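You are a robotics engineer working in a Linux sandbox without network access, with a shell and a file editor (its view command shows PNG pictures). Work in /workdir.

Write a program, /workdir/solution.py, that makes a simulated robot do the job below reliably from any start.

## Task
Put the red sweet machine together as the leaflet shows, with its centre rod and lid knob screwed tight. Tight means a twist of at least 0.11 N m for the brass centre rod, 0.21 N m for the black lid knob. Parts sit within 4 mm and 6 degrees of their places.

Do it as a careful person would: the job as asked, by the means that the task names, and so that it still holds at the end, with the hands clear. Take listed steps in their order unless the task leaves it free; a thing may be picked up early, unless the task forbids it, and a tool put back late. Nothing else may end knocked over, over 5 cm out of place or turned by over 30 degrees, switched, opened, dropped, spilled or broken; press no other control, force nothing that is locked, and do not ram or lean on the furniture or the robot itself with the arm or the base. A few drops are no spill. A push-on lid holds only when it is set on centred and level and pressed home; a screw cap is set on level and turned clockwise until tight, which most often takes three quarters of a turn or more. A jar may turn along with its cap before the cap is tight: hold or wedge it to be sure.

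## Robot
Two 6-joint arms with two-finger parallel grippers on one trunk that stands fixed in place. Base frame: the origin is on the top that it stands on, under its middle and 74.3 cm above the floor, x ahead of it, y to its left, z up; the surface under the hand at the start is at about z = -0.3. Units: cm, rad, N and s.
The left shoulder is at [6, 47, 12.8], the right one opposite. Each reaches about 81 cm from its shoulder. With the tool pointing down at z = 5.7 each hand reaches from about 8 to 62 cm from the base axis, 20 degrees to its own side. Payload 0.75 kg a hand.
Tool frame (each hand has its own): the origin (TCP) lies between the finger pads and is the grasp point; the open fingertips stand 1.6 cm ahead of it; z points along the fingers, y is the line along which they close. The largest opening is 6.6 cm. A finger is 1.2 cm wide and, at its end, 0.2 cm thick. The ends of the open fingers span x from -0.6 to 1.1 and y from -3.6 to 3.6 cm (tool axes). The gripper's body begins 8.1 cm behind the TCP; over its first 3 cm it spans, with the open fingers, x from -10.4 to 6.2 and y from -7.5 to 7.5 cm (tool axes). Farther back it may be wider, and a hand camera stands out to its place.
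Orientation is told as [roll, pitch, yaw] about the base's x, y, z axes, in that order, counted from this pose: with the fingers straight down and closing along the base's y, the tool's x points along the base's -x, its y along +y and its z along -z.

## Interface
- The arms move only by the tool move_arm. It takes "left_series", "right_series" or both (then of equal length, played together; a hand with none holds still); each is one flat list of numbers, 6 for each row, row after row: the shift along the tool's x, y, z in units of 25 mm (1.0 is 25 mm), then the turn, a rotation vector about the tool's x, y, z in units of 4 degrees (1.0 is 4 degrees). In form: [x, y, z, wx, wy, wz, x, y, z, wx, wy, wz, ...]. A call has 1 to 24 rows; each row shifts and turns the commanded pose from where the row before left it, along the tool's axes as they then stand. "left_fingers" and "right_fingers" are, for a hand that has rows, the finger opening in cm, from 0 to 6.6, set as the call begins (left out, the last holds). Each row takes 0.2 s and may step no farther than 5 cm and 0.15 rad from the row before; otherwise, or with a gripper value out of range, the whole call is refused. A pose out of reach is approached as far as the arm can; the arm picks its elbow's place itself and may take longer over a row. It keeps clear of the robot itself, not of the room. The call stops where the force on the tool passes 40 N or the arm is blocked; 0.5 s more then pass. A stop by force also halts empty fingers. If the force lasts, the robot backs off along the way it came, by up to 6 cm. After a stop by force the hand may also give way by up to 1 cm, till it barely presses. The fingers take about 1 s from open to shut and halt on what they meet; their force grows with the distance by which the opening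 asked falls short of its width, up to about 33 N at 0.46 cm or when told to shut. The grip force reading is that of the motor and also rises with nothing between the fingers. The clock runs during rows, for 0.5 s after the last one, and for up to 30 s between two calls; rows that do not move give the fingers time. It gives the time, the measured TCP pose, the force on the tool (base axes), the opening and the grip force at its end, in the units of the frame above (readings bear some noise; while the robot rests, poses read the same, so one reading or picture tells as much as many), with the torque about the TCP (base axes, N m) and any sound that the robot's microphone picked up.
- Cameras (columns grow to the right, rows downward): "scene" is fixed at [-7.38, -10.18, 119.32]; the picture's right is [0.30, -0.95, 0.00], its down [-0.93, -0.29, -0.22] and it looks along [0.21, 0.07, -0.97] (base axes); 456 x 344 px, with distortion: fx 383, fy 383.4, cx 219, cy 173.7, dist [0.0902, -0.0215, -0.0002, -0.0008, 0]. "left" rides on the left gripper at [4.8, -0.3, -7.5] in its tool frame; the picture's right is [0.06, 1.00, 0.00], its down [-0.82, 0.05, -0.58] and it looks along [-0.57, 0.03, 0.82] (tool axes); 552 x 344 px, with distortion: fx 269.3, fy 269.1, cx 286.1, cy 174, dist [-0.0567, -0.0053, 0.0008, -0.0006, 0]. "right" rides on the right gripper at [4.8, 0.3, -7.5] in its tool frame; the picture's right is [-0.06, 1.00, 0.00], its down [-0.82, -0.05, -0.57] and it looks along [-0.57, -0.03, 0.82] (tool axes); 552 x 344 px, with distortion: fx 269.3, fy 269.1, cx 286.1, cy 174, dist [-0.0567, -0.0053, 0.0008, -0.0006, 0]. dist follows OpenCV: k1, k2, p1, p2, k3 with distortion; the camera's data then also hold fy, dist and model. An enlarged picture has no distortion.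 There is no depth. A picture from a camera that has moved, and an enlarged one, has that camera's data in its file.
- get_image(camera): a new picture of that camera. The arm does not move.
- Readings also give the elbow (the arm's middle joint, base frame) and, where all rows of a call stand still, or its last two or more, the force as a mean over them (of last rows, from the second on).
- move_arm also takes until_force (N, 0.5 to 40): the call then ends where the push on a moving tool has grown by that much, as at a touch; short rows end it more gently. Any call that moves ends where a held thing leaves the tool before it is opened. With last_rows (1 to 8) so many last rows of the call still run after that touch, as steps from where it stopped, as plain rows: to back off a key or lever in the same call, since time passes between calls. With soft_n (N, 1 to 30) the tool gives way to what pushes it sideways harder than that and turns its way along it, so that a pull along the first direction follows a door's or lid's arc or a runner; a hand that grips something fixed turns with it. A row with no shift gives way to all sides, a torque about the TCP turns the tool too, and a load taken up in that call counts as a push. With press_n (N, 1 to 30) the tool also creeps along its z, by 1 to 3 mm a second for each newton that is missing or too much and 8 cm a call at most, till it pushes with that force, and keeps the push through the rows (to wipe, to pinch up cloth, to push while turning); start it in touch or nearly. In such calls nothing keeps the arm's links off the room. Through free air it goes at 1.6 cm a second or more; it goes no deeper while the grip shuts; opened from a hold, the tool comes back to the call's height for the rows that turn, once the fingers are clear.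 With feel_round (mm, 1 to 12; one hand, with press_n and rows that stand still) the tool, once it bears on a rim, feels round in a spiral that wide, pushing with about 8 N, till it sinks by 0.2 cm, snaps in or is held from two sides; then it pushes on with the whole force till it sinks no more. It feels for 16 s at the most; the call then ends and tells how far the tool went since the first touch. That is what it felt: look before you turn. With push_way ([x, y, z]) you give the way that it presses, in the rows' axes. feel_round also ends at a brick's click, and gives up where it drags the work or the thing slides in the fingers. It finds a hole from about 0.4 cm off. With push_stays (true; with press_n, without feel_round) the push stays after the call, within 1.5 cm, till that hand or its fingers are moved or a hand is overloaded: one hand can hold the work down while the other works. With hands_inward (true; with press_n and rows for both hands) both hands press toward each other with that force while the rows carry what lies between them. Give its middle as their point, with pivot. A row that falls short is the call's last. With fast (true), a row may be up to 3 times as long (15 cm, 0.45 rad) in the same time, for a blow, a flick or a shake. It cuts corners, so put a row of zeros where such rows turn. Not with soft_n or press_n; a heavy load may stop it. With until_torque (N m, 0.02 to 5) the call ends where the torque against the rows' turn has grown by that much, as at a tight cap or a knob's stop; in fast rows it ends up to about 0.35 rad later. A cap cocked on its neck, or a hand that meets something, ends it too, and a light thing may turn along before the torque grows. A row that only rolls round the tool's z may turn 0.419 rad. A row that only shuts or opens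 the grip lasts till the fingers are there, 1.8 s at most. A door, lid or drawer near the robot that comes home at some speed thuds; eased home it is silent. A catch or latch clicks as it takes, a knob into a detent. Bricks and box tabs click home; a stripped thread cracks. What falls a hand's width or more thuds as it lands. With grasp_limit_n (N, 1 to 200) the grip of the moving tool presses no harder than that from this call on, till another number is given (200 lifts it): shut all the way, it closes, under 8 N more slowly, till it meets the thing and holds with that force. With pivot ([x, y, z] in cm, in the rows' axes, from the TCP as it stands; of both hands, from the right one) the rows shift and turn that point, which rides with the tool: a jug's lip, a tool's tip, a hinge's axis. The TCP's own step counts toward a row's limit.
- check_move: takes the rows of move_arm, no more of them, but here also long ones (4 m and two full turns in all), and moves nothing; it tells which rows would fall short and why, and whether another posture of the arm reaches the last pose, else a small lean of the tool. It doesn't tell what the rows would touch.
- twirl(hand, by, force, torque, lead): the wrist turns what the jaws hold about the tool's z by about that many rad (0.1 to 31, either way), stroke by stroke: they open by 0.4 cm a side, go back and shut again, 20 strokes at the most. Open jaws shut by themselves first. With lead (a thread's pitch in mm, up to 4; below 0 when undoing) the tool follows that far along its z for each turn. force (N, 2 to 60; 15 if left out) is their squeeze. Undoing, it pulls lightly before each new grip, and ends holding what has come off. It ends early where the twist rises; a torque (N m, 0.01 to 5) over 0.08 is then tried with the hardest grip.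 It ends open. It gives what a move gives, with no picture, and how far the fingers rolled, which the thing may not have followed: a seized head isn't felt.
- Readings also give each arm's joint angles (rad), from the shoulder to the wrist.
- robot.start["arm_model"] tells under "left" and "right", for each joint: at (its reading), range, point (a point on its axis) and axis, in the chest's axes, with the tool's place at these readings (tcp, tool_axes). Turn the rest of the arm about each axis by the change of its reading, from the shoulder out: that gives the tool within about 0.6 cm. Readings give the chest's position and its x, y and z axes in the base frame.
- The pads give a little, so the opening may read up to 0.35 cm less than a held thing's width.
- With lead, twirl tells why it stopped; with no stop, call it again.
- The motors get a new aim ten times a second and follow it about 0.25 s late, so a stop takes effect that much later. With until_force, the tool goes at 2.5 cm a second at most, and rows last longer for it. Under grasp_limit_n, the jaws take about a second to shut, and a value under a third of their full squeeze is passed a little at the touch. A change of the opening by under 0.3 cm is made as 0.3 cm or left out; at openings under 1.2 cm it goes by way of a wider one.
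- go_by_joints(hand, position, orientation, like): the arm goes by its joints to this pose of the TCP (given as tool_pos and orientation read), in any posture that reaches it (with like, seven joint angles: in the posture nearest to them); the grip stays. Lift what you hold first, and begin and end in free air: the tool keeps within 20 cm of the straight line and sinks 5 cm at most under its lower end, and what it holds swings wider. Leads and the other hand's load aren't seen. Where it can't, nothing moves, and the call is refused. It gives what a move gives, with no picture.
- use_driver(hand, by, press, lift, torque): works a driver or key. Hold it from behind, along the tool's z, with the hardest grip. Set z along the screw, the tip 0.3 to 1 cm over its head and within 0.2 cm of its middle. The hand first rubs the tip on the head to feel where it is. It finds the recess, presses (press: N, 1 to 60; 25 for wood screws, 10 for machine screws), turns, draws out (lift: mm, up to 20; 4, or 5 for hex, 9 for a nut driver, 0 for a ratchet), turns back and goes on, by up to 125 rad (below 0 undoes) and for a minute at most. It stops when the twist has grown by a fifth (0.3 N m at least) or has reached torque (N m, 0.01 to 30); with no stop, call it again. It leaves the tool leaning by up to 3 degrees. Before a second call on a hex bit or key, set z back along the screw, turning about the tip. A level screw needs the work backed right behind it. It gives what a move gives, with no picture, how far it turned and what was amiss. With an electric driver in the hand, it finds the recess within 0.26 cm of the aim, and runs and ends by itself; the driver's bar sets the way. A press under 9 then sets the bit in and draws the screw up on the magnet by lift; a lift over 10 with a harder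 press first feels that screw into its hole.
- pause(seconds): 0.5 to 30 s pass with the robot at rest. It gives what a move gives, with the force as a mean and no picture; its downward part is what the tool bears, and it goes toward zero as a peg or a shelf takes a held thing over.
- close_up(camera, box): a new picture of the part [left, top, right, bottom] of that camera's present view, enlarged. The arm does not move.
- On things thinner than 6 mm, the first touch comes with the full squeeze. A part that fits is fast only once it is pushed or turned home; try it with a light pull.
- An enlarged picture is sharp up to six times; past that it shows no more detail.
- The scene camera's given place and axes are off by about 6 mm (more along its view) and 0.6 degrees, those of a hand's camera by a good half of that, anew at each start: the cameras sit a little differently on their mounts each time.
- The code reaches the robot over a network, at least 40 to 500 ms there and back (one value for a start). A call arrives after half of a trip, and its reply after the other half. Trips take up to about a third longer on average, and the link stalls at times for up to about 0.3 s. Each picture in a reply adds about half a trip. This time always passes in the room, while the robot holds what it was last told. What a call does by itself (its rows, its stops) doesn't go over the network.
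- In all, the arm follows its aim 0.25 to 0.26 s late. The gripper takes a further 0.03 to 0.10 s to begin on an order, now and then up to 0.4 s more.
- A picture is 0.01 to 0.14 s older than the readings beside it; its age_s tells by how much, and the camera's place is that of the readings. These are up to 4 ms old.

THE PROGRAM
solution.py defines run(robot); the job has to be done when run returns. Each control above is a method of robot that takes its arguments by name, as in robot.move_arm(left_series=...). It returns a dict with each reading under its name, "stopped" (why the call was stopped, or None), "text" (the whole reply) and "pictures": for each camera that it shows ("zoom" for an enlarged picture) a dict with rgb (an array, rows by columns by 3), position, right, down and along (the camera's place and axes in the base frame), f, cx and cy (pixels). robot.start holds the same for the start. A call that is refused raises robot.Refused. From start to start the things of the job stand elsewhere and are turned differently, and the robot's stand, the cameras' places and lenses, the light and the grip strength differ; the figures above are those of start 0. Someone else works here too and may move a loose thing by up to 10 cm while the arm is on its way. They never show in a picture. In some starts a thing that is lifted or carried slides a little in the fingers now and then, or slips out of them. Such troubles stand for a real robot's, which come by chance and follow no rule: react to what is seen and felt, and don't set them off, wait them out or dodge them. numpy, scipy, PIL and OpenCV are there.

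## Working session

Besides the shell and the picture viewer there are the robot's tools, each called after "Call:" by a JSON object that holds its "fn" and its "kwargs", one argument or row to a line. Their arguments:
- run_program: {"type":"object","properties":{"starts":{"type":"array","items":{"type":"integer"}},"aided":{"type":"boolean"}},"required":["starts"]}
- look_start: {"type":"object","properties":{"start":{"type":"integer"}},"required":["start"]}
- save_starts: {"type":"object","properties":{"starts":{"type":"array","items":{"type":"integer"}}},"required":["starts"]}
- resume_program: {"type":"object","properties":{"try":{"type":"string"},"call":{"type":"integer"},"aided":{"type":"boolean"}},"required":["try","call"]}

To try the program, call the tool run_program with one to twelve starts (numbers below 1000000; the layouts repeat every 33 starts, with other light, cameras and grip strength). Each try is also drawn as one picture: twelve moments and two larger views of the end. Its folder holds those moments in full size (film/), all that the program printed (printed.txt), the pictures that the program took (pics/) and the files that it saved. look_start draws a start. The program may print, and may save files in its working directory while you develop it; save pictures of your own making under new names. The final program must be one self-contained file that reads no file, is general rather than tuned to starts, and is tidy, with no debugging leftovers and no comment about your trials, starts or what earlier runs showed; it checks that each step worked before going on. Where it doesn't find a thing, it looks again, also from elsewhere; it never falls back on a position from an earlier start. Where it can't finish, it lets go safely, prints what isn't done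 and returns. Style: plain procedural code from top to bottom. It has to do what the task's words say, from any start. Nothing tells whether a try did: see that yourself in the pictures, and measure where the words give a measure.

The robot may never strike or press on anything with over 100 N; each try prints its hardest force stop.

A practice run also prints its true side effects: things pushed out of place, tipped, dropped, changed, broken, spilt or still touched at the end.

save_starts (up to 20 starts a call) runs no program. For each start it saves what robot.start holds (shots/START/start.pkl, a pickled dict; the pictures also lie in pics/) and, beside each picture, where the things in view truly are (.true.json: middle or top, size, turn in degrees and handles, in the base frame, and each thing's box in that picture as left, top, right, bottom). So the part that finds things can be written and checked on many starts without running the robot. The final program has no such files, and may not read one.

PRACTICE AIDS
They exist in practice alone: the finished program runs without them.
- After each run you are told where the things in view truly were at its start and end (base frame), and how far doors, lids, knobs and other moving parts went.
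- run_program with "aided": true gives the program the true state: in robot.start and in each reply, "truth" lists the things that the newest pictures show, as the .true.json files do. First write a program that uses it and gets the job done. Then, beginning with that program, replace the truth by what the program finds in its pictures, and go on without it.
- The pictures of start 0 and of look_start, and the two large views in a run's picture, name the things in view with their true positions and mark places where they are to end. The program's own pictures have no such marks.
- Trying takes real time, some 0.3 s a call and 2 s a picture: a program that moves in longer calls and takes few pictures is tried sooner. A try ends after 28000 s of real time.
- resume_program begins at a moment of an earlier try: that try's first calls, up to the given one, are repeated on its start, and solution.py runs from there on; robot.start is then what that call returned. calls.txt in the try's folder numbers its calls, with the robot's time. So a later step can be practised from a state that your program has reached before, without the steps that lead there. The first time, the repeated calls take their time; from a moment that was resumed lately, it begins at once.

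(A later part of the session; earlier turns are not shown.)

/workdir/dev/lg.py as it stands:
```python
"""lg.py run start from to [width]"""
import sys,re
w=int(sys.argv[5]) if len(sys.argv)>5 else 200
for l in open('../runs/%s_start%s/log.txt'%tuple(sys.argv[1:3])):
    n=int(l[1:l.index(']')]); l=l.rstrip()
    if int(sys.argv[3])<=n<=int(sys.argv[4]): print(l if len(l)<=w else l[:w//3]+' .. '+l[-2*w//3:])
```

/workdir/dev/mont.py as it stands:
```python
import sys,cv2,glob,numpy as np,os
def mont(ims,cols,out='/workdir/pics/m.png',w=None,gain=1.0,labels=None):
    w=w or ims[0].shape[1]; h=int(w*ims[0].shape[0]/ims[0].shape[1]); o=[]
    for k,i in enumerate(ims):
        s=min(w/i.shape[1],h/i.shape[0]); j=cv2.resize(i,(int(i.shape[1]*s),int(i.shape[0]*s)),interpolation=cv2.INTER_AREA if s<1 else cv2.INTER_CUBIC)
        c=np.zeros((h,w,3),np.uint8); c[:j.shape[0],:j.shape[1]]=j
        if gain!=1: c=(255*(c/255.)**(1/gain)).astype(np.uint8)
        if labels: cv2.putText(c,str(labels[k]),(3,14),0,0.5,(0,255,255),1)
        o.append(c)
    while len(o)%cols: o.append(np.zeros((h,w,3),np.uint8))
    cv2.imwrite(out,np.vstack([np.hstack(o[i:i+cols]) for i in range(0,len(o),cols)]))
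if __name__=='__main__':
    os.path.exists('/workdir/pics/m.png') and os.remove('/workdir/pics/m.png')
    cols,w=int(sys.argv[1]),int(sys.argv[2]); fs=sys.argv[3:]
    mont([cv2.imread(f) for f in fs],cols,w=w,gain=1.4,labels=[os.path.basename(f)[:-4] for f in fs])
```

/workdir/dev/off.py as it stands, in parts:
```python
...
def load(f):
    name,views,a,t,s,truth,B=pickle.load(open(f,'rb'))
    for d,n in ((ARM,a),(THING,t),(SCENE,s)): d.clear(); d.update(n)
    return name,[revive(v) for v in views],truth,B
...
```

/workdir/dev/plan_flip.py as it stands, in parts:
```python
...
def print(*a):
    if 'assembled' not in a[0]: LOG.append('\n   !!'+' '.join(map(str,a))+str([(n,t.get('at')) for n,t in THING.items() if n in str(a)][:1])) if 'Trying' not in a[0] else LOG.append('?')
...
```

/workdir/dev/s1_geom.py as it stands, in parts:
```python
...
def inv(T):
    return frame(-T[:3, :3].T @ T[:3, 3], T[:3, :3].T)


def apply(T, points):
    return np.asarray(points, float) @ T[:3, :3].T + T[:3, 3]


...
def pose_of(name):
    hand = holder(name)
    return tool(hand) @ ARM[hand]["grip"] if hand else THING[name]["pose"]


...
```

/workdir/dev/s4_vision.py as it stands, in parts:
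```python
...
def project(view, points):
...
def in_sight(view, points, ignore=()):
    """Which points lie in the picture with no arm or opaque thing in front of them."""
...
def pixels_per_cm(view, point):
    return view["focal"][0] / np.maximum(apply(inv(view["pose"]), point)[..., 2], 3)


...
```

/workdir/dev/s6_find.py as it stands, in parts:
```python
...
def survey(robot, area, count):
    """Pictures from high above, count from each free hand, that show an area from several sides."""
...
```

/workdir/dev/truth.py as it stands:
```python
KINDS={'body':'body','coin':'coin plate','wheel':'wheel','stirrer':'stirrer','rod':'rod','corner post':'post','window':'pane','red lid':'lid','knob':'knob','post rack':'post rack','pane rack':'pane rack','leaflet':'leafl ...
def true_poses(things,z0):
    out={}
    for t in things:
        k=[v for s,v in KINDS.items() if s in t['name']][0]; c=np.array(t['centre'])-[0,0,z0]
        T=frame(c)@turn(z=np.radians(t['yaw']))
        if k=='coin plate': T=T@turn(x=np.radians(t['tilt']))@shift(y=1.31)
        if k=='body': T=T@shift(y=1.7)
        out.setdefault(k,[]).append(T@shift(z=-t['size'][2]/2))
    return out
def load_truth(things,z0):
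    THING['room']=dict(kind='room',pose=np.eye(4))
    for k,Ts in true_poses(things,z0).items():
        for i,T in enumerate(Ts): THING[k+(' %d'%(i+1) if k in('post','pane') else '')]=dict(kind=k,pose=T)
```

Call:
{"fn": "run_program", "kwargs": {
  "starts": [106,110,130,131,132,133,134,135,136,137,138,139],
  "aided": true
}}

```text
start 106: the program ran to its end; ended at 2815 s after 1406 calls; force stops 0; side effects: none; picture: runs/041_start106/film.png
truly, at the start (base frame, cm): red sweet machine body middle [23.4, -8.4, 6.0], turned -87.0 degrees; grooved corner post middle [36.9, -29.7, 6.2], turned -92.0 degrees; grooved corner post middle [43.6, -29.9, 6.2], turned -92.0 degrees; grooved corner post middle [36.8, -36.7, 6.2], turned -92.0 degrees; grooved corner post middle [43.5, -36.9, 6.2], turned -92.0 degrees; yellow-edged window pane middle [17.3, 22.7, 5.2], turned -104.0 degrees; yellow-edged window pane middle [22.1, 21.5, 5.2], turned -104.0 degrees; yellow-edged window pane middle [27.4, 20.3, 5.2], turned -104.0 degrees; yellow-edged window pane middle [32.3, 19.1, 5.2], turned -104.0 degrees; coin plate middle [36.9, -7.0, 0.6], turned -84.0 degrees; white dispensing wheel middle [30.8, 7.1, 0.4], turned -90.0 degrees; blue stirrer middle [44.1, 6.8, -0.1], turned -161.0 degrees; square red lid middle [24.5, -49.9, 0.6], turned 76.0 degrees; brass centre rod middle [32.2, -23.2, 5.2], turned -60.0 degrees; black lid knob middle [3.6, -16.7, 0.1], turned -143.0 degrees; holed post rack middle [36.3, -33.2, 0.2], turned -92.0 degrees
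truly, at the end (base frame, cm): red sweet machine body middle [23.4, -8.4, 6.0], turned -87.0 degrees; grooved corner post middle [30.5, -13.3, 14.3], turned 92.0 degrees; grooved corner post middle [19.7, -3.3, 14.3], turned 93.0 degrees; grooved corner post middle [30.0, -2.9, 14.3], turned 93.0 degrees; grooved corner post middle [20.1, -13.7, 14.3], turned 93.0 degrees; yellow-edged window pane middle [25.3, -13.5, 15.1], turned -177.0 degrees; yellow-edged window pane middle [19.9, -8.5, 15.1], turned 92.0 degrees; yellow-edged window pane middle [24.9, -3.1, 15.1], turned -178.0 degrees; yellow-edged window pane middle [30.3, -8.0, 15.1], turned -87.0 degrees; coin plate middle [16.7, -8.7, 6.9], turned -87.0 degrees; white dispensing wheel middle [25.0, -8.3, 9.1], turned 153.0 degrees; blue stirrer middle [25.1, -8.3, 11.0], turned -88.0 degrees; square red lid middle [25.1, -8.4, 21.3], turned -87.0 degrees; brass centre rod middle [25.1, -8.3, 17.7], turned -54.0 degrees; black lid knob middle [25.1, -8.3, 23.6], turned 105.0 degrees; holed post rack middle [36.1, -33.2, 0.2], turned -92.0 degrees
[525] The rod held a twist of 0.23 N m.
[1055] Trying again: the pane 4 doesn't go into its seat
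[1067] Trying again: the pane 4 isn't held as planned
[1213] Trying again: the machine isn't where it was
[1396] The knob held a twist of 0.32 N m.
[1404] The sweet machine is assembled.

start 110: the program ran to its end; ended at 2673 s after 1321 calls; force stops 0; side effects: none; picture: runs/041_start110/film.png
truly, at the start (base frame, cm): red sweet machine body middle [29.5, 3.0, 6.1], turned -93.0 degrees; grooved corner post middle [32.8, -15.8, 6.2], turned -86.0 degrees; grooved corner post middle [39.5, -15.4, 6.2], turned -86.0 degrees; grooved corner post middle [33.2, -22.8, 6.2], turned -86.0 degrees; grooved corner post middle [39.9, -22.3, 6.2], turned -86.0 degrees; yellow-edged window pane middle [22.9, 32.0, 5.3], turned -95.0 degrees; yellow-edged window pane middle [27.9, 31.6, 5.3], turned -95.0 degrees; yellow-edged window pane middle [33.2, 31.1, 5.3], turned -95.0 degrees; yellow-edged window pane middle [38.2, 30.7, 5.3], turned -95.0 degrees; coin plate middle [4.5, -14.4, 0.7], turned -19.0 degrees; white dispensing wheel middle [47.7, 6.2, 0.4], turned -113.0 degrees; blue stirrer middle [9.7, 19.2, -0.1], turned -57.0 degrees; square red lid middle [27.6, -39.7, 0.6], turned 155.0 degrees; brass centre rod middle [45.1, -9.3, 5.2], turned -90.0 degrees; black lid knob middle [10.4, 6.8, 0.1], turned 105.0 degrees; holed post rack middle [32.5, -19.3, 0.2], turned -86.0 degrees
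truly, at the end (base frame, cm): red sweet machine body middle [29.5, 3.0, 6.1], turned -93.0 degrees; grooved corner post middle [36.2, -2.5, 14.3], turned -92.0 degrees; grooved corner post middle [25.8, -2.0, 14.3], turned 87.0 degrees; grooved corner post middle [36.7, 7.9, 14.3], turned -93.0 degrees; grooved corner post middle [26.3, 8.4, 14.3], turned -93.0 degrees; yellow-edged window pane middle [26.1, 3.2, 15.2], turned 87.0 degrees; yellow-edged window pane middle [31.5, 8.2, 15.2], turned 177.0 degrees; yellow-edged window pane middle [31.0, -2.2, 15.2], turned 177.0 degrees; yellow-edged window pane middle [36.4, 2.7, 15.2], turned 87.0 degrees; coin plate middle [22.8, 3.3, 7.0], turned -93.0 degrees; white dispensing wheel middle [31.2, 3.0, 9.1], turned 149.0 degrees; blue stirrer middle [31.2, 3.0, 11.0], turned -93.0 degrees; square red lid middle [31.1, 2.9, 21.3], turned 87.0 degrees; brass centre rod middle [31.2, 2.9, 17.8], turned -49.0 degrees; black lid knob middle [31.2, 2.9, 23.6], turned -142.0 degrees; slotted pane rack middle [30.5, 31.3, 0.5], turned -95.0 degrees
[375] Trying again: the rod isn't held as planned
[547] The rod held a twist of 0.17 N m.
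[1313] The knob held a twist of 0.30 N m.
[1320] The sweet machine is assembled.

start 130: the program ran to its end; ended at 2289 s after 1279 calls; force stops 0; side effects: none; picture: runs/041_start130/film.png
truly, at the start (base frame, cm): red sweet machine body middle [21.9, 7.8, 6.0], turned -76.0 degrees; grooved corner post middle [30.9, -13.4, 6.1], turned -92.0 degrees; grooved corner post middle [37.6, -13.7, 6.1], turned -92.0 degrees; grooved corner post middle [30.7, -20.4, 6.1], turned -92.0 degrees; grooved corner post middle [37.4, -20.7, 6.1], turned -92.0 degrees; yellow-edged window pane middle [20.1, 30.8, 5.2], turned -63.0 degrees; yellow-edged window pane middle [24.6, 33.0, 5.2], turned -63.0 degrees; yellow-edged window pane middle [29.4, 35.5, 5.2], turned -63.0 degrees; yellow-edged window pane middle [33.9, 37.7, 5.2], turned -63.0 degrees; coin plate middle [13.1, -13.2, 0.6], turned -81.0 degrees; white dispensing wheel middle [0.0, 23.4, 0.4], turned 33.0 degrees; blue stirrer middle [40.1, 9.1, -0.1], turned -53.0 degrees; square red lid middle [46.6, -33.9, 0.6], turned 29.0 degrees; brass centre rod middle [23.3, -5.6, 5.1], turned -70.0 degrees; black lid knob middle [37.4, -3.0, 0.1], turned 126.0 degrees; holed post rack middle [30.3, -16.9, 0.2], turned -92.0 degrees
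truly, at the end (base frame, cm): red sweet machine body middle [21.9, 7.8, 6.0], turned -76.0 degrees; grooved corner post middle [27.3, 14.5, 14.2], turned -165.0 degrees; grooved corner post middle [19.8, 1.9, 14.2], turned 105.0 degrees; grooved corner post middle [17.2, 11.9, 14.2], turned 14.0 degrees; yellow-edged window pane middle [28.6, 9.5, 15.1], turned 104.0 degrees; yellow-edged window pane middle [24.8, 3.1, 15.1], turned -165.0 degrees; yellow-edged window pane middle [18.5, 6.9, 15.1], turned 104.0 degrees; yellow-edged window pane middle [22.3, 13.2, 15.1], turned -166.0 degrees; coin plate middle [15.5, 6.0, 6.9], turned -76.0 degrees; white dispensing wheel middle [23.5, 8.2, 9.1], turned -76.0 degrees; blue stirrer middle [23.6, 8.2, 11.0], turned -75.0 degrees; square red lid middle [23.5, 8.1, 21.2], turned -166.0 degrees; black lid knob middle [23.6, 8.2, 23.5], turned 137.0 degrees; slotted pane rack middle [27.0, 34.3, 0.5], turned -64.0 degrees
[497] The rod held a twist of 0.19 N m.
[1269] The knob held a twist of 0.30 N m.
[1277] The sweet machine is assembled.

start 131: the program ran to its end; ended at 5268 s after 2047 calls; force stops 0; side effects: none; picture: runs/041_start131/film.png
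truly, at the start (base frame, cm): red sweet machine body middle [23.6, 5.2, 6.5], turned -89.0 degrees; grooved corner post middle [24.0, -12.2, 6.7], turned -104.0 degrees; grooved corner post middle [30.5, -13.8, 6.7], turned -104.0 degrees; grooved corner post middle [22.3, -19.0, 6.7], turned -104.0 degrees; grooved corner post middle [28.8, -20.6, 6.7], turned -104.0 degrees; yellow-edged window pane middle [19.9, 38.5, 5.7], turned -103.0 degrees; yellow-edged window pane middle [24.7, 37.4, 5.7], turned -103.0 degrees; yellow-edged window pane middle [30.0, 36.1, 5.7], turned -103.0 degrees; yellow-edged window pane middle [34.9, 35.0, 5.7], turned -103.0 degrees; coin plate middle [40.5, -12.3, 1.1], turned -82.0 degrees; white dispensing wheel middle [27.5, 19.6, 0.9], turned -73.0 degrees; blue stirrer middle [38.2, 22.2, 0.4], turned 176.0 degrees; square red lid middle [23.8, -34.4, 1.1], turned -100.0 degrees; brass centre rod middle [37.7, -9.5, 5.7], turned -91.0 degrees; black lid knob middle [41.6, 0.1, 0.6], turned -112.0 degrees; holed post rack middle [22.7, -15.5, 0.7], turned -104.0 degrees
truly, at the end (base frame, cm): red sweet machine body middle [23.6, 5.2, 6.5], turned -89.0 degrees; grooved corner post middle [24.0, -12.2, 6.7], turned -104.0 degrees; grooved corner post middle [30.5, -13.8, 6.7], turned -104.0 degrees; grooved corner post middle [22.3, -19.0, 6.7], turned -104.0 degrees; grooved corner post middle [28.8, -20.6, 6.7], turned -104.0 degrees; yellow-edged window pane middle [19.9, 38.5, 5.7], turned -103.0 degrees; yellow-edged window pane middle [24.7, 37.4, 5.7], turned -103.0 degrees; yellow-edged window pane middle [30.0, 36.1, 5.7], turned -103.0 degrees; yellow-edged window pane middle [34.9, 35.0, 5.7], turned -103.0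 degrees; coin plate middle [41.6, -35.5, 1.3], turned 26.0 degrees; white dispensing wheel middle [27.5, 19.6, 0.9], turned -73.0 degrees; blue stirrer middle [38.2, 22.2, 0.4], turned 176.0 degrees; square red lid middle [23.8, -34.4, 1.1], turned -100.0 degrees; brass centre rod middle [37.7, -9.5, 5.7], turned -91.0 degrees; black lid knob middle [41.6, 0.1, 0.6], turned -112.0 degrees; slotted pane rack middle [27.4, 36.8, 1.0], turned -103.0 degrees
[183] Trying again: the coin plate has slipped out of the fingers
[341] Trying again: the coin plate can't be found
[506] Trying again: the coin plate can't be found
[677] Trying again: the coin plate can't be found
[854] Trying again: the coin plate can't be found
[1016] Trying again: the coin plate can't be found
[1185] Trying again: the coin plate can't be found
[1358] Trying again: the coin plate can't be found
[1527] Trying again: the coin plate can't be found
[1705] Trying again: the coin plate can't be found
[1875] Trying again: the coin plate can't be found
[2046] Trying again: the coin plate can't be found
[2046] Stopped because the coin plate can't be found. Not done: coin plate, wheel, stirrer, rod, post, pane, lid, knob.

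start 132: the program ran to its end; ended at 2979 s after 1291 calls; force stops 0; side effects: none; picture: runs/041_start132/film.png
truly, at the start (base frame, cm): red sweet machine body middle [25.3, -2.2, 6.1], turned -178.0 degrees; grooved corner post middle [32.2, -17.2, 6.3], turned -94.0 degrees; grooved corner post middle [38.9, -17.6, 6.3], turned -94.0 degrees; grooved corner post middle [31.7, -24.2, 6.3], turned -94.0 degrees; grooved corner post middle [38.4, -24.6, 6.3], turned -94.0 degrees; yellow-edged window pane middle [26.4, 32.6, 5.3], turned -103.0 degrees; yellow-edged window pane middle [31.3, 31.5, 5.3], turned -103.0 degrees; yellow-edged window pane middle [36.6, 30.3, 5.3], turned -103.0 degrees; yellow-edged window pane middle [41.4, 29.2, 5.3], turned -103.0 degrees; coin plate middle [9.8, -14.0, 0.7], turned 86.0 degrees; white dispensing wheel middle [11.1, 9.2, 0.5], turned -14.0 degrees; blue stirrer middle [38.8, 15.2, 0.0], turned -58.0 degrees; square red lid middle [37.4, -45.2, 0.7], turned 159.0 degrees; brass centre rod middle [38.7, 0.4, 5.3], turned -116.0 degrees; black lid knob middle [34.0, -32.9, 0.2], turned -126.0 degrees; slotted pane rack middle [33.9, 30.9, 0.6], turned -103.0 degrees
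truly, at the end (base frame, cm): red sweet machine body middle [25.3, -2.3, 6.1], turned -178.0 degrees; grooved corner post middle [19.9, 1.1, 14.4], turned 2.0 degrees; grooved corner post middle [30.7, -8.9, 14.4], turned 2.0 degrees; grooved corner post middle [20.3, -9.3, 14.4], turned 2.0 degrees; yellow-edged window pane middle [25.6, -9.1, 15.2], turned 2.0 degrees; yellow-edged window pane middle [20.1, -4.1, 15.2], turned 93.0 degrees; yellow-edged window pane middle [30.5, -3.7, 15.2], turned 92.0 degrees; yellow-edged window pane middle [25.1, 1.3, 15.2], turned -178.0 degrees; white dispensing wheel middle [25.3, -4.0, 9.2], turned 67.0 degrees; square red lid middle [25.3, -4.0, 21.4], turned 92.0 degrees; brass centre rod middle [25.3, -3.9, 17.8], turned -164.0 degrees; black lid knob middle [25.3, -3.9, 23.7], turned 117.0 degrees; slotted pane rack middle [33.8, 30.9, 0.6], turned -103.0 degrees
[521] The rod held a twist of 0.17 N m.
[1283] The knob held a twist of 0.29 N m.
[1290] The sweet machine is assembled.

start 133: the program ran to its end; ended at 2521 s after 1390 calls; force stops 0; side effects: none; picture: runs/041_start133/film.png
truly, at the start (base frame, cm): red sweet machine body middle [37.6, 14.9, 6.6], turned 94.0 degrees; grooved corner post middle [37.4, -12.1, 6.7], turned -91.0 degrees; grooved corner post middle [44.1, -12.2, 6.7], turned -91.0 degrees; grooved corner post middle [37.3, -19.1, 6.7], turned -91.0 degrees; grooved corner post middle [44.0, -19.2, 6.7], turned -91.0 degrees; yellow-edged window pane middle [28.8, 38.0, 5.8], turned -115.0 degrees; yellow-edged window pane middle [33.4, 35.9, 5.8], turned -115.0 degrees; yellow-edged window pane middle [38.3, 33.6, 5.8], turned -115.0 degrees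; yellow-edged window pane middle [42.8, 31.5, 5.8], turned -115.0 degrees; coin plate middle [28.5, 2.0, 1.2], turned 123.0 degrees; white dispensing wheel middle [15.4, 0.0, 0.9], turned 108.0 degrees; square red lid middle [34.0, -41.7, 1.1], turned 46.0 degrees; brass centre rod middle [47.7, 0.4, 5.7], turned -82.0 degrees; black lid knob middle [19.5, 13.0, 0.6], turned -146.0 degrees; holed post rack middle [36.8, -15.6, 0.7], turned -91.0 degrees; slotted pane rack middle [35.8, 34.7, 1.0], turned -115.0 degrees
truly, at the end (base frame, cm): red sweet machine body middle [37.6, 14.9, 6.6], turned 94.0 degrees; grooved corner post middle [30.4, 19.7, 14.8], turned -86.0 degrees; grooved corner post middle [40.8, 20.3, 14.8], turned -86.0 degrees; grooved corner post middle [41.5, 9.9, 14.8], turned -87.0 degrees; grooved corner post middle [31.1, 9.2, 14.8], turned -86.0 degrees; yellow-edged window pane middle [35.7, 20.0, 15.7], turned -176.0 degrees; yellow-edged window pane middle [41.2, 15.2, 15.7], turned 94.0 degrees; yellow-edged window pane middle [30.7, 14.5, 15.7], turned -87.0 degrees; yellow-edged window pane middle [36.2, 9.6, 15.7], turned 4.0 degrees; coin plate middle [44.3, 15.3, 7.4], turned 94.0 degrees; white dispensing wheel middle [36.0, 14.7, 9.6], turned 95.0 degrees; square red lid middle [35.9, 14.7, 21.8], turned 4.0 degrees; brass centre rod middle [35.9, 14.8, 18.3], turned -93.0 degrees; black lid knob middle [35.9, 14.8, 24.1], turned -70.0 degrees; slotted pane rack middle [35.6, 34.8, 1.0], turned -115.0 degrees
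[499] The rod held a twist of 0.19 N m.
[509] Trying again: the post 1 isn't where it was
[662] Trying again: the post 3 doesn't go into its seat
[1382] The knob held a twist of 0.28 N m.
[1389] The sweet machine is assembled.

start 134: the program ran to its end; ended at 2640 s after 1390 calls; force stops 0; side effects: none; picture: runs/041_start134/film.png
truly, at the start (base frame, cm): red sweet machine body middle [22.7, 3.1, 6.2], turned -79.0 degrees; grooved corner post middle [28.6, -15.6, 6.3], turned -94.0 degrees; grooved corner post middle [35.3, -16.1, 6.3], turned -94.0 degrees; grooved corner post middle [28.1, -22.6, 6.3], turned -94.0 degrees; grooved corner post middle [34.7, -23.1, 6.3], turned -94.0 degrees; yellow-edged window pane middle [30.3, 31.4, 5.4], turned -87.0 degrees; yellow-edged window pane middle [35.3, 31.6, 5.4], turned -87.0 degrees; yellow-edged window pane middle [40.7, 31.9, 5.4], turned -87.0 degrees; yellow-edged window pane middle [45.7, 32.2, 5.4], turned -87.0 degrees; coin plate middle [45.9, -10.4, 0.8], turned -43.0 degrees; white dispensing wheel middle [14.6, 20.9, 0.6], turned 75.0 degrees; blue stirrer middle [41.6, 7.9, 0.1], turned -105.0 degrees; square red lid middle [24.8, -38.0, 0.8], turned 143.0 degrees; brass centre rod middle [45.1, -2.7, 5.3], turned -87.0 degrees; black lid knob middle [48.9, -20.8, 0.3], turned -161.0 degrees; holed post rack middle [27.8, -19.0, 0.4], turned -94.0 degrees
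truly, at the end (base frame, cm): red sweet machine body middle [22.7, 3.1, 6.2], turned -79.0 degrees; grooved corner post middle [18.3, 7.6, 14.4], turned -79.0 degrees; grooved corner post middle [20.2, -2.6, 14.4], turned 100.0 degrees; grooved corner post middle [30.4, -0.7, 14.4], turned -79.0 degrees; yellow-edged window pane middle [29.4, 4.5, 15.3], turned 101.0 degrees; yellow-edged window pane middle [25.3, -1.6, 15.3], turned 11.0 degrees; yellow-edged window pane middle [19.3, 2.6, 15.3], turned 101.0 degrees; yellow-edged window pane middle [23.4, 8.5, 15.3], turned -169.0 degrees; coin plate middle [16.1, 2.0, 7.1], turned -79.0 degrees; white dispensing wheel middle [24.4, 3.4, 9.3], turned -80.0 degrees; blue stirrer middle [24.4, 3.4, 11.2], turned -169.0 degrees; square red lid middle [24.3, 3.5, 21.4], turned 11.0 degrees; black lid knob middle [24.3, 3.5, 23.7], turned -76.0 degrees; slotted pane rack middle [38.0, 31.8, 0.7], turned -87.0 degrees
[531] The rod held a twist of 0.18 N m.
[678] Trying again: the post 3 isn't held as planned
[757] Trying again: the post 4 isn't held as planned
[857] Trying again: the pane 4 isn't held as planned
[1380] The knob held a twist of 0.29 N m.
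[1388] The sweet machine is assembled.

start 135: the program ran to its end; ended at 2443 s after 1286 calls; force stops 0; side effects: none; picture: runs/041_start135/film.png
truly, at the start (base frame, cm): red sweet machine body middle [23.5, -14.3, 5.9], turned -101.0 degrees; grooved corner post middle [27.8, -32.9, 6.1], turned -84.0 degrees; grooved corner post middle [34.5, -32.2, 6.1], turned -84.0 degrees; grooved corner post middle [28.5, -39.9, 6.1], turned -84.0 degrees; grooved corner post middle [35.2, -39.2, 6.1], turned -84.0 degrees; yellow-edged window pane middle [14.5, 17.3, 5.1], turned -90.0 degrees; yellow-edged window pane middle [19.5, 17.3, 5.1], turned -90.0 degrees; yellow-edged window pane middle [24.9, 17.3, 5.1], turned -90.0 degrees; yellow-edged window pane middle [29.9, 17.3, 5.1], turned -90.0 degrees; coin plate middle [41.1, -10.4, 0.5], turned 69.0 degrees; white dispensing wheel middle [20.6, 1.4, 0.3], turned -84.0 degrees; blue stirrer middle [47.4, 5.9, -0.2], turned 69.0 degrees; square red lid middle [24.9, -56.0, 0.5], turned -116.0 degrees; brass centre rod middle [50.0, -16.7, 5.1], turned -71.0 degrees; black lid knob middle [51.6, -33.9, 0.0], turned -25.0 degrees; holed post rack middle [27.7, -36.4, 0.1], turned -84.0 degrees
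truly, at the end (base frame, cm): red sweet machine body middle [23.5, -14.3, 5.9], turned -101.0 degrees; grooved corner post middle [19.0, -18.6, 14.2], turned 79.0 degrees; grooved corner post middle [21.0, -8.5, 14.2], turned 169.0 degrees; grooved corner post middle [29.2, -20.7, 14.2], turned 79.0 degrees; grooved corner post middle [31.3, -10.5, 14.2], turned 79.0 degrees; yellow-edged window pane middle [26.2, -9.6, 15.0], turned 169.0 degrees; yellow-edged window pane middle [30.3, -15.6, 15.0], turned -101.0 degrees; yellow-edged window pane middle [20.0, -13.6, 15.0], turned -102.0 degrees; yellow-edged window pane middle [24.1, -19.6, 15.0], turned 169.0 degrees; coin plate middle [16.9, -13.0, 6.8], turned -101.0 degrees; white dispensing wheel middle [25.2, -14.6, 9.0], turned 140.0 degrees; blue stirrer middle [25.2, -14.5, 10.9], turned 78.0 degrees; square red lid middle [25.1, -14.7, 21.2], turned 79.0 degrees; black lid knob middle [25.1, -14.6, 23.5], turned 149.0 degrees; holed post rack middle [27.6, -36.5, 0.1], turned -84.0 degrees
[499] The rod held a twist of 0.20 N m.
[645] Trying again: the post 3 isn't held as planned
[837] Trying again: the pane 3 isn't held as planned
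[1278] The knob held a twist of 0.32 N m.
[1285] The sweet machine is assembled.

start 136: the program ran to its end; ended at 2723 s after 1310 calls; force stops 0; side effects: none; picture: runs/041_start136/film.png
truly, at the start (base frame, cm): red sweet machine body middle [28.6, 6.0, 6.8], turned -94.0 degrees; grooved corner post middle [32.4, -15.4, 6.9], turned -74.0 degrees; grooved corner post middle [38.8, -13.6, 6.9], turned -74.0 degrees; grooved corner post middle [34.3, -22.2, 6.9], turned -74.0 degrees; grooved corner post middle [40.7, -20.4, 6.9], turned -74.0 degrees; yellow-edged window pane middle [26.9, 35.2, 6.0], turned -90.0 degrees; yellow-edged window pane middle [31.9, 35.2, 6.0], turned -90.0 degrees; yellow-edged window pane middle [37.3, 35.2, 6.0], turned -90.0 degrees; yellow-edged window pane middle [42.3, 35.1, 6.0], turned -90.0 degrees; coin plate middle [10.9, -7.5, 1.4], turned 146.0 degrees; white dispensing wheel middle [14.1, 15.9, 1.2], turned -90.0 degrees; blue stirrer middle [42.7, 20.0, 0.7], turned -73.0 degrees; square red lid middle [9.9, -23.7, 1.4], turned -74.0 degrees; brass centre rod middle [45.3, -6.4, 5.9], turned -69.0 degrees; black lid knob middle [13.6, -1.9, 0.9], turned 57.0 degrees; holed post rack middle [32.8, -18.9, 1.0], turned -74.0 degrees
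truly, at the end (base frame, cm): red sweet machine body middle [28.6, 6.0, 6.8], turned -94.0 degrees; grooved corner post middle [35.8, 10.8, 15.0], turned -94.0 degrees; grooved corner post middle [24.8, 1.1, 15.0], turned -94.0 degrees; grooved corner post middle [25.4, 11.5, 15.0], turned -93.0 degrees; grooved corner post middle [35.2, 0.4, 15.0], turned -93.0 degrees; yellow-edged window pane middle [30.6, 11.1, 15.9], turned 176.0 degrees; yellow-edged window pane middle [25.1, 6.2, 15.9], turned 87.0 degrees; yellow-edged window pane middle [35.5, 5.6, 15.9], turned 87.0 degrees; yellow-edged window pane middle [30.0, 0.7, 15.9], turned -4.0 degrees; coin plate middle [21.9, 6.5, 7.7], turned -94.0 degrees; white dispensing wheel middle [30.3, 6.0, 9.9], turned 148.0 degrees; blue stirrer middle [30.4, 5.9, 11.8], turned -93.0 degrees; square red lid middle [30.3, 6.0, 22.0], turned -94.0 degrees; brass centre rod middle [30.3, 5.9, 18.5], turned -68.0 degrees; black lid knob middle [30.3, 5.9, 24.3], turned -47.0 degrees; slotted pane rack middle [34.5, 35.2, 1.3], turned -90.0 degrees
[499] The rod held a twist of 0.19 N m.
[1055] Trying again: the lid isn't where it was
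[1302] The knob held a twist of 0.31 N m.
[1309] The sweet machine is assembled.

start 137: the program ran to its end; ended at 2493 s after 1314 calls; force stops 0; side effects: none; picture: runs/041_start137/film.png
truly, at the start (base frame, cm): red sweet machine body middle [16.7, 0.4, 6.5], turned -171.0 degrees; grooved corner post middle [18.9, -14.6, 6.6], turned -87.0 degrees; grooved corner post middle [25.6, -14.3, 6.6], turned -87.0 degrees; grooved corner post middle [19.2, -21.6, 6.6], turned -87.0 degrees; grooved corner post middle [25.9, -21.3, 6.6], turned -87.0 degrees; yellow-edged window pane middle [9.6, 27.4, 5.7], turned -74.0 degrees; yellow-edged window pane middle [14.4, 28.8, 5.7], turned -74.0 degrees; yellow-edged window pane middle [19.6, 30.3, 5.7], turned -74.0 degrees; yellow-edged window pane middle [24.4, 31.7, 5.7], turned -74.0 degrees; coin plate middle [35.4, -18.7, 1.1], turned -83.0 degrees; white dispensing wheel middle [41.2, -1.6, 0.8], turned -114.0 degrees; blue stirrer middle [34.6, 17.4, 0.3], turned -78.0 degrees; square red lid middle [42.0, -35.6, 1.0], turned 12.0 degrees; brass centre rod middle [41.6, -11.6, 5.6], turned -58.0 degrees; black lid knob middle [30.1, -39.0, 0.5], turned -1.0 degrees; holed post rack middle [18.6, -18.2, 0.6], turned -87.0 degrees
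truly, at the end (base frame, cm): red sweet machine body middle [16.7, 0.4, 6.5], turned -171.0 degrees; grooved corner post middle [21.3, 4.7, 14.7], turned -81.0 degrees; grooved corner post middle [11.1, 3.0, 14.7], turned -171.0 degrees; grooved corner post middle [12.7, -7.2, 14.7], turned 9.0 degrees; yellow-edged window pane middle [11.9, -2.1, 15.6], turned 99.0 degrees; yellow-edged window pane middle [16.2, 3.9, 15.6], turned -170.0 degrees; coin plate middle [15.7, 7.1, 7.3], turned -171.0 degrees; white dispensing wheel middle [17.1, -1.2, 9.5], turned 68.0 degrees; blue stirrer middle [17.0, -1.3, 11.4], turned 9.0 degrees; square red lid middle [17.0, -1.4, 21.7], turned 9.0 degrees; black lid knob middle [17.0, -1.2, 24.0], turned -174.0 degrees; slotted pane rack middle [17.0, 29.5, 0.9], turned -74.0 degrees
[248] Trying again: the wheel isn't held as planned
[515] The rod held a twist of 0.20 N m.
[1306] The knob held a twist of 0.29 N m.
[1313] The sweet machine is assembled.

start 138: the program ran to its end; ended at 2340 s after 1241 calls; force stops 0; side effects: none; picture: runs/041_start138/film.png
truly, at the start (base frame, cm): red sweet machine body middle [28.8, 6.4, 6.4], turned -88.0 degrees; grooved corner post middle [22.4, -8.7, 6.6], turned -80.0 degrees; grooved corner post middle [29.0, -7.6, 6.6], turned -80.0 degrees; grooved corner post middle [23.6, -15.6, 6.6], turned -80.0 degrees; grooved corner post middle [30.2, -14.5, 6.6], turned -80.0 degrees; yellow-edged window pane middle [28.7, 31.7, 5.6], turned -62.0 degrees; yellow-edged window pane middle [33.2, 34.1, 5.6], turned -62.0 degrees; yellow-edged window pane middle [37.9, 36.6, 5.6], turned -62.0 degrees; yellow-edged window pane middle [42.4, 38.9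, 5.6], turned -62.0 degrees; coin plate middle [44.2, 1.9, 1.0], turned 26.0 degrees; white dispensing wheel middle [10.0, 21.3, 0.8], turned 2.0 degrees; blue stirrer middle [34.3, 20.0, 0.3], turned -95.0 degrees; square red lid middle [40.2, -37.4, 1.0], turned 69.0 degrees; brass centre rod middle [41.9, -10.0, 5.5], turned -112.0 degrees; black lid knob middle [12.0, 8.2, 0.5], turned 125.0 degrees; holed post rack middle [22.5, -12.2, 0.6], turned -80.0 degrees
truly, at the end (base frame, cm): red sweet machine body middle [28.8, 6.4, 6.4], turned -88.0 degrees; grooved corner post middle [35.6, 11.7, 14.7], turned -88.0 degrees; grooved corner post middle [25.2, 11.5, 14.7], turned -88.0 degrees; grooved corner post middle [25.5, 1.1, 14.7], turned -89.0 degrees; yellow-edged window pane middle [35.7, 6.6, 15.5], turned -88.0 degrees; yellow-edged window pane middle [30.6, 1.2, 15.5], turned -178.0 degrees; yellow-edged window pane middle [25.3, 6.3, 15.5], turned 92.0 degrees; yellow-edged window pane middle [30.4, 11.6, 15.5], turned -179.0 degrees; coin plate middle [22.1, 6.1, 7.3], turned -88.0 degrees; white dispensing wheel middle [30.5, 6.4, 9.5], turned -88.0 degrees; blue stirrer middle [30.5, 6.5, 11.4], turned 92.0 degrees; square red lid middle [30.4, 6.3, 21.6], turned 91.0 degrees; brass centre rod middle [30.5, 6.4, 18.1], turned -110.0 degrees; black lid knob middle [30.5, 6.4, 23.9], turned 72.0 degrees; slotted pane rack middle [35.5, 35.3, 0.9], turned -62.0 degrees
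[509] The rod held a twist of 0.24 N m.
[1231] The knob held a twist of 0.35 N m.
[1239] The sweet machine is assembled.

start 139: the program ran to its end; ended at 2650 s after 1324 calls; force stops 0; side effects: none; picture: runs/041_start139/film.png
truly, at the start (base frame, cm): red sweet machine body middle [23.4, -8.4, 6.4], turned -87.0 degrees; grooved corner post middle [36.9, -29.7, 6.6], turned -92.0 degrees; grooved corner post middle [43.6, -29.9, 6.6], turned -92.0 degrees; grooved corner post middle [36.8, -36.7, 6.6], turned -92.0 degrees; grooved corner post middle [43.5, -36.9, 6.6], turned -92.0 degrees; yellow-edged window pane middle [17.3, 22.7, 5.6], turned -104.0 degrees; yellow-edged window pane middle [22.1, 21.5, 5.6], turned -104.0 degrees; yellow-edged window pane middle [27.4, 20.3, 5.6], turned -104.0 degrees; yellow-edged window pane middle [32.3, 19.1, 5.6], turned -104.0 degrees; coin plate middle [36.9, -7.0, 1.0], turned -84.0 degrees; white dispensing wheel middle [30.8, 7.1, 0.8], turned -90.0 degrees; blue stirrer middle [44.1, 6.8, 0.3], turned -161.0 degrees; square red lid middle [24.5, -49.9, 1.0], turned 76.0 degrees; brass centre rod middle [32.2, -23.2, 5.6], turned -60.0 degrees; black lid knob middle [3.6, -16.7, 0.5], turned -143.0 degrees; holed post rack middle [36.3, -33.2, 0.6], turned -92.0 degrees
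truly, at the end (base frame, cm): red sweet machine body middle [23.4, -8.4, 6.4], turned -87.0 degrees; grooved corner post middle [30.1, -2.9, 14.7], turned 93.0 degrees; grooved corner post middle [30.5, -13.3, 14.7], turned 93.0 degrees; grooved corner post middle [19.7, -3.3, 14.7], turned 93.0 degrees; grooved corner post middle [20.1, -13.7, 14.7], turned 92.0 degrees; yellow-edged window pane middle [25.4, -13.5, 15.5], turned -177.0 degrees; yellow-edged window pane middle [24.9, -3.1, 15.5], turned -177.0 degrees; yellow-edged window pane middle [20.0, -8.5, 15.5], turned 92.0 degrees; yellow-edged window pane middle [30.3, -8.0, 15.5], turned -88.0 degrees; coin plate middle [16.7, -8.7, 7.3], turned -87.0 degrees; white dispensing wheel middle [25.0, -8.3, 9.5], turned 152.0 degrees; blue stirrer middle [25.1, -8.3, 11.4], turned 92.0 degrees; square red lid middle [25.0, -8.4, 21.7], turned -88.0 degrees; brass centre rod middle [25.1, -8.3, 18.1], turned -179.0 degrees; black lid knob middle [25.1, -8.3, 24.0], turned -179.0 degrees; holed post rack middle [36.2, -33.2, 0.6], turned -92.0 degrees
[300] Trying again: the stirrer isn't held as planned
[534] The rod held a twist of 0.18 N m.
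[715] Trying again: the post 4 isn't where it was
[1313] The knob held a twist of 0.28 N m.
[1321] The sweet machine is assembled.
```

```bash
cd /workdir/dev; python3 lg.py 041 131 170 345 140 | head -40; ls ../runs/041_start131/ | grep survey | head -3; cat > b.py <<'E'
exec(open('off.py').read())
import os
f=sorted(glob.glob('../runs/041_start131/d*survey.pkl'))[1:4]
ims=[]
for g in f:
    name,views,truth,B=load(g)
    t=[t for t in truth if 'coin' in t['name']][0]; print(t)
    c=apply(pose_of('body')@inv(B),t['centre'])
    for v in sorted(views,key=lambda v:-pixels_per_cm(v,c)*in_sight(v,c[None]).all())[:3]:
        p=project(v,c); r=7*pixels_per_cm(v,c)
        im=cv2.resize(cv2.getRectSubPix(v['rgb'],(int(2*r),int(2*r)),tuple(map(float,p))),(300,300),interpolation=cv2.INTER_CUBIC)[...,::-1]
        n='../pics/t%02d.png'%len(ims); cv2.imwrite(n,im); ims.append(n)
os.system('python3 mont.py 5 300 '+' '.join(ims))
E
rm -f ../pics/m.png; python3 b.py | tail -1
```

```text
[170]   confirm knob True kn:0.76/35 kn:0.74/34 kn:0.76/35 kn:0.74/34 kn:0.76/35 kn:0.76/35 kn:0.74/34 kn:0.72/33 kn:0.74/34 off 0.28
[170] CHECKPOINT bearings t=0 real=655
[170] PICK coin plate right tilt 55 [0.  0.  4.7]
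[172] look coin plate co:0.76/78 co:0.77/79 co .. -0.07 0.01 -0.00|0.2 0.5 -0.3) TRUE [17.79 14.89  1.45] yaw 7 tilt 40  err [-0.19  0.23 -0.03]
[175] look coin plate co:0.72/134 co:0.90/76 c .. (0.06 0.05 0.06|-0.1 -0.7 0.1) TRUE [17.79 14.89  1.45] yaw 7 tilt 40  err [-0.13  0.23  0.05]
[179]   settled (-0.02 -0.04 -0.07|0.2 0.2 -0.1) from 0.12
[180]   width 5.87
[183] STOP stopped in row 24 (right hand): the held thing left the tool; the commanded pose is now the measured one
[183] PRINT Trying again: the coin plate has slipped out of the fingers
[184] STOP stopped (right hand): the held thing left the tool; the commanded pose is now the measured one
[204] SURVEY [ 44. -34.   0.] 3
[204] guess coin plate 0.07@3.4
[208]   confirm coin plate False co:0.17/17 co:0.19/19 co:0.17/17 co:0.10/10 co:0.09/9 co:0.09/9 co:0.13/13 co:0.12/12 co:0.11/11 off 3.29
[208] guess coin plate 0.20@0.4
[212]   confirm coin plate False co:0.11/8 co:0.19/14 co:0.19/14 co:0.49/39 co:0.46/37 co:0.49/39 co:0.46/37 co:0.49/39 co:0.47/38 off 1.07
[212] guess coin plate 0.17@3.0
[216]   confirm coin plate False co:0.17/17 co:0.13/13 co:0.12/12 co:0.34/35 co:0.21/21 co:0.29/30 co:0.29/30 co:0.21/21 co:0.30/31 off 1.99
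[216] guess coin plate 0.14@18.9
[220]   confirm coin plate False co:0.42/31 co:0.38/28 co:0.29/21 co:0.10/7 co:0.08/6 co:0.11/8 co:0.12/9 co:0.14/10 co:0.12/9 off 18.06
[258] SURVEY [26 -4  0] 7
[258] guess coin plate 0.03@3.4
[263]   confirm coin plate False co:0.15/15 co:0.19/19 co:0.18/18 co:0.07/7 co:0.10/10 co:0.10/10 co:0.08/8 co:0.05/5 co:0.10/10 off 4.15
[263] guess coin plate 0.16@1.9
[267]   confirm coin plate False co:0.30/31 co:0.21/21 co:0.32/33 co:0.13/12 co:0.11/10 co:0.11/10 co:0.12/11 co:0.10/9 co:0.12/11 off 1.75
[267] guess coin plate 0.15@52.1
[276]   confirm coin plate False co:0.38/24 co:0.39/24 co:0.40/27 co:0.08/6 co:0.01/1 co:0.11/8 co:0.10/7 co:0.07/5 co:0.04/3 off 50.84
[276] guess coin plate 0.14@30.9
[282]   confirm coin plate False co:0.39/39 co:0.42/42 co:0.39/38 co:0.23/10 co:0.23/10 co:0.15/7 co:0.25/11 co:0.23/10 co:0.18/8 off 31.02
[321] SURVEY [26 -4  0] 7
[321] guess coin plate 0.04@3.4
[325]   confirm coin plate False co:0.14/12 co:0.20/17 co:0.17/14 co:0.21/15 co:0.14/10 co:0.12/9 co:0.03/2 co:0.13/8 co:0.15/11 off 2.65
[325] guess coin plate 0.20@1.4
[330]   confirm coin plate False co:0.26/25 co:0.23/23 co:0.27/27 co:0.21/21 co:0.16/16 co:0.17/17 co:0.21/21 co:0.21/21 co:0.24/24 off 1.82
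[330] guess coin plate 0.18@61.5
[335]   confirm coin plate False co:0.11/9 co:0.15/12 co:0.16/12 co:0.27/18 co:0.18/13 co:0.22/15 co:0.26/18 co:0.25/17 co:0.24/16 off 60.80
[335] guess coin plate 0.17@3.0
[341]   confirm coin plate False co:0.18/18 co:0.14/14 co:0.13/13 co:0.35/36 co:0.21/21 co:0.31/32 co:0.37/38 co:0.25/25 co:0.32/33 off 1.90
[341] PRINT Trying again: the coin plate can't be found
d0082_survey.pkl
d0204_survey.pkl
d0258_survey.pkl
{'name': 'coin plate', 'centre': [41.6, -35.5, 1.3], 'size': [5.9, 3.2, 5.5], 'yaw': 26.0, 'tilt': 90, 'foot_top_z': [-0.3, 2.9]}
```

View /workdir/pics/m.png

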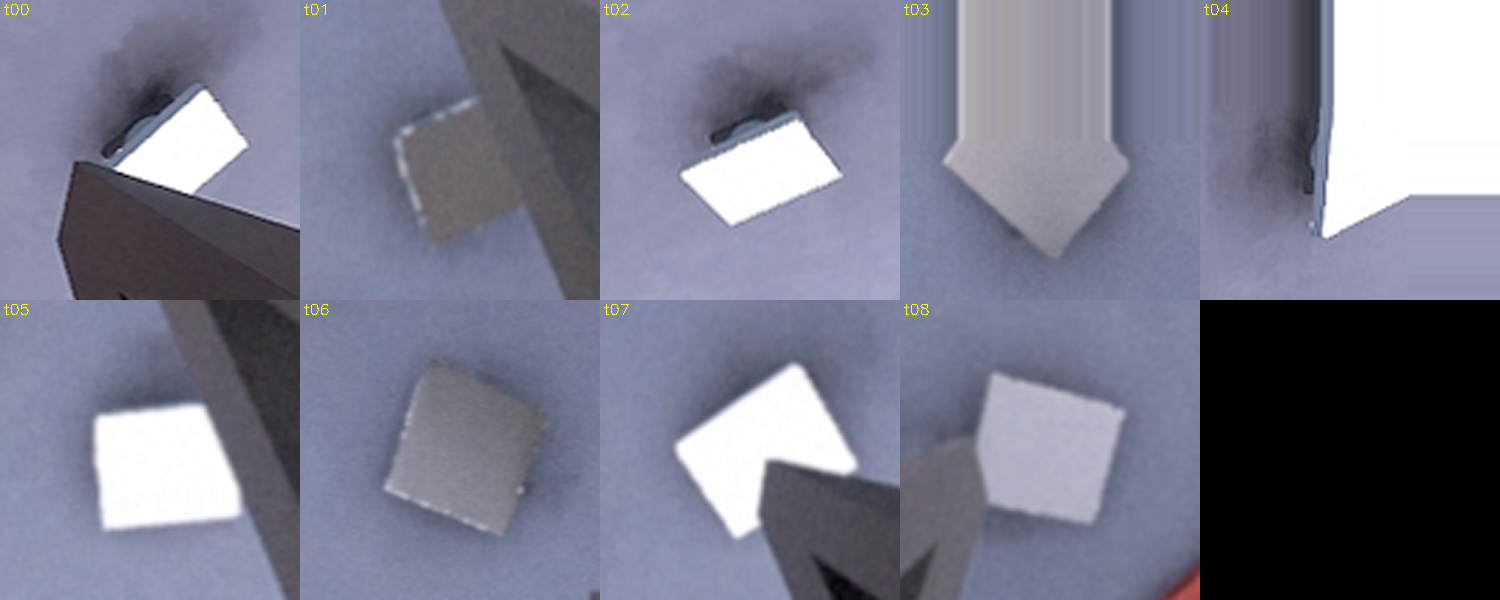

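```bash
cd /workdir/runs; for f in 03[4-9]_start*/log.txt 04*_start*/log.txt; do awk -v f=${f%/log.txt} '/PICK/{p=$0} /\] hold /{h=$0} /has slid|held as planned/{match(h,/\([^)]*\|[^)]*\)/); split(p,a,"PICK"); print f, "SLID", a[2], substr(h,RSTART,RLENGTH)} /slipped out/{split(p,a,"PICK"); print f, "SLIPPED", a[2], $1, substr(s,1,40)} /STOP/{s=$0}' $f; done | sed 's/_start/\//; s/  */ /g'
```

```text
034/39 SLID wheel left tilt 0 [0. 0. 1.75] (-0.09 0.01 -1.13|0.3 0.2 0.3)
034/39 SLID pane 2 left tilt 25 [0. 0. 8.6] (-1.08 0.03 -0.54|0.0 19.7 0.7)
034/39 SLID pane 2 left tilt 25 [0. 0. 8.6] (-0.31 0.07 -0.06|0.5 4.4 -0.7)
034/47 SLID wheel left tilt 0 [0. 0. 1.75] (0.04 0.04 -0.07|-0.6 0.9 -5.2)
034/47 SLID pane 1 left tilt 45 [0. 0. 7.] (0.16 -0.13 -0.80|1.1 0.1 1.6)
034/48 SLID pane 4 left tilt 0 [0. 0. 8.6] (0.23 0.09 -1.00|0.3 -0.6 -0.1)
035/67 SLID post 3 left tilt 35 [ 0. 0. 11.3] (0.11 -0.00 0.05|0.1 0.0 -0.0)
035/67 SLID post 1 left tilt -55 [ 0. 0. 11.3] (0.06 -0.04 0.04|-0.4 0.1 -0.2)
035/69 SLID pane 2 right tilt 35 [0. 0. 9.8] (0.07 -0.02 0.14|-0.0 -0.4 0.3)
036/82 SLID rod left tilt 25 [0. 0. 6.5] (-0.32 -0.01 -1.69|0.3 2.5 -0.0)
036/82 SLID post 4 left tilt 16 [0. 0. 9.5] (0.22 0.01 -1.62|0.2 -0.1 -1.2)
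036/82 SLID pane 4 left tilt 0 [0. 0. 8.6] (0.11 0.01 -0.47|-0.1 -0.0 0.2)
036/82 SLID lid right tilt 45 [0. 0. 2.28] (0.02 -0.09 0.07|-0.5 -0.1 3.9)
036/86 SLID lid right tilt 16 [0. 0. 2.16] (0.05 0.12 0.04|0.0 -0.3 -5.6)
036/87 SLID rod right tilt 16 [0. 0. 6.5] (-0.07 0.04 0.06|-1.4 0.1 0.0)
036/87 SLID pane 2 left tilt 25 [0. 0. 8.6] (0.03 -0.09 -0.78|-0.2 -0.1 -0.3)
036/87 SLID lid right tilt -25 [0. 0. 2.22] (0.10 0.02 -0.10|-0.0 -1.6 -3.1)
036/87 SLID lid right tilt -25 [0. 0. 2.22] (-0.15 -0.03 -0.57|-2.3 4.7 -2.2)
036/89 SLID coin plate right tilt 45 [0. 0. 4.7] (-0.07 -0.41 -0.85|0.3 0.1 -0.4)
036/89 SLID pane 3 left tilt 8 [0. 0. 8.6] (0.30 -0.04 -0.76|-0.0 1.0 -0.1)
036/91 SLID lid right tilt 16 [0. 0. 2.16] (0.00 0.07 -0.02|-0.6 0.5 -4.3)
037/5 SLID post 1 right tilt 0 [0. 0. 9.5] (-0.06 -0.07 -0.97|-0.5 0.8 0.0)
038/115 SLID rod left tilt 25 [0. 0. 6.5] (-0.15 -0.05 -1.47|0.2 0.8 -0.1)
038/126 SLID lid right tilt -25 [0. 0. 2.22] (0.19 0.01 0.08|-1.0 -11.4 -0.3)
038/99 SLID wheel right tilt 0 [0. 0. 1.75] (0.07 0.01 -0.36|0.0 2.6 7.0)
038/99 SLID stirrer left tilt -8 [0. 0. 0.9] (0.18 -0.18 -0.06|-1.8 -1.6 -5.2)
038/99 SLID post 2 right tilt 0 [0. 0. 9.5] (-0.08 0.05 -1.69|-0.3 -0.0 0.3)
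038/99 SLIPPED lid right tilt 8 [0. 0. 2.1] [1115] [1115] STOP stopped in row 1 (right hand
039/101 SLID coin plate right tilt -8 [0. 0. 4.7] (-0.06 0.02 0.06|-0.9 0.1 -0.7)
039/102 SLID stirrer right tilt 35 [0. 0. 1.08] (-0.11 0.04 -0.04|-0.1 -0.0 11.2)
039/105 SLID knob left tilt 0 [0. 0. 0.9] (0.03 -0.00 -0.01|-0.8 5.4 0.0)
039/105 SLID knob left tilt 0 [0. 0. 0.9] (-0.02 0.04 -0.12|0.4 -7.0 -0.1)
039/106 SLID post 1 right tilt 0 [0. 0. 9.5] (-0.17 0.06 -1.76|0.1 1.0 0.8)
039/106 SLID post 1 right tilt 0 [0. 0. 9.5] (0.45 0.00 -0.04|-0.0 5.2 0.5)
039/106 SLID post 2 right tilt 0 [0. 0. 9.5] (-0.13 0.04 -2.66|-0.2 0.2 -0.6)
039/106 SLID pane 2 left tilt -45 [-2. 0. 9.8] (-0.63 0.01 -0.31|-0.0 6.4 0.2)
039/109 SLID pane 3 left tilt 0 [0. 0. 8.6] (-0.01 0.02 -0.70|-0.3 0.7 -0.0)
039/109 SLIPPED lid right tilt 16 [0. 0. 2.16] [1346] [1346] STOP stopped in row 8 (right hand
039/110 SLIPPED coin plate right tilt 8 [0. 0. 4.7] [180] [180] STOP stopped in row 9 (right hand)
040/14 SLID coin plate left tilt 8 [0. 0. 4.7] (-0.01 -0.01 -0.01|0.8 179.4 0.8)
040/25 SLID coin plate right tilt 8 [0. 0. 4.7] (-0.04 -0.05 0.03|0.6 -179.7 0.9)
040/25 SLIPPED coin plate right tilt -83 [0. 0. 2.75] [251] [251] STOP stopped in row 7 (right hand)
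040/25 SLID coin plate right tilt 8 [0. 0. 4.7] (-0.05 -0.01 -0.10|0.0 -180.0 0.3)
041/106 SLID pane 4 right tilt 55 [2. 0. 9.8] (0.10 0.11 -0.05|0.1 -3.0 0.0)
041/110 SLID rod right tilt 16 [0. 0. 6.5] (0.02 -0.09 -1.68|0.5 -0.2 -0.1)
041/131 SLIPPED coin plate right tilt 55 [0. 0. 4.7] [183] [183] STOP stopped in row 24 (right hand
041/134 SLID post 3 right tilt 16 [0. 0. 9.5] (-0.19 0.02 -1.13|-0.2 -0.0 -0.2)
041/134 SLID post 4 right tilt 0 [0. 0. 9.5] (-0.17 -0.01 -1.55|0.3 0.3 -0.5)
041/134 SLID pane 4 right tilt -25 [0. 0. 8.6] (-0.59 -0.02 -0.33|-0.1 0.3 -0.2)
041/135 SLID post 3 right tilt 0 [0. 0. 9.5] (-0.17 0.02 -1.26|-0.0 1.4 -0.0)
041/135 SLID pane 3 right tilt 35 [0. 0. 9.8] (-0.05 0.02 -0.66|-0.1 0.8 0.3)
041/137 SLID wheel right tilt 0 [0. 0. 1.75] (0.11 0.02 -0.17|0.2 0.1 8.7)
041/139 SLID stirrer left tilt 16 [0. 0. 0.96] (0.14 0.12 0.00|-0.2 0.5 6.4)
```

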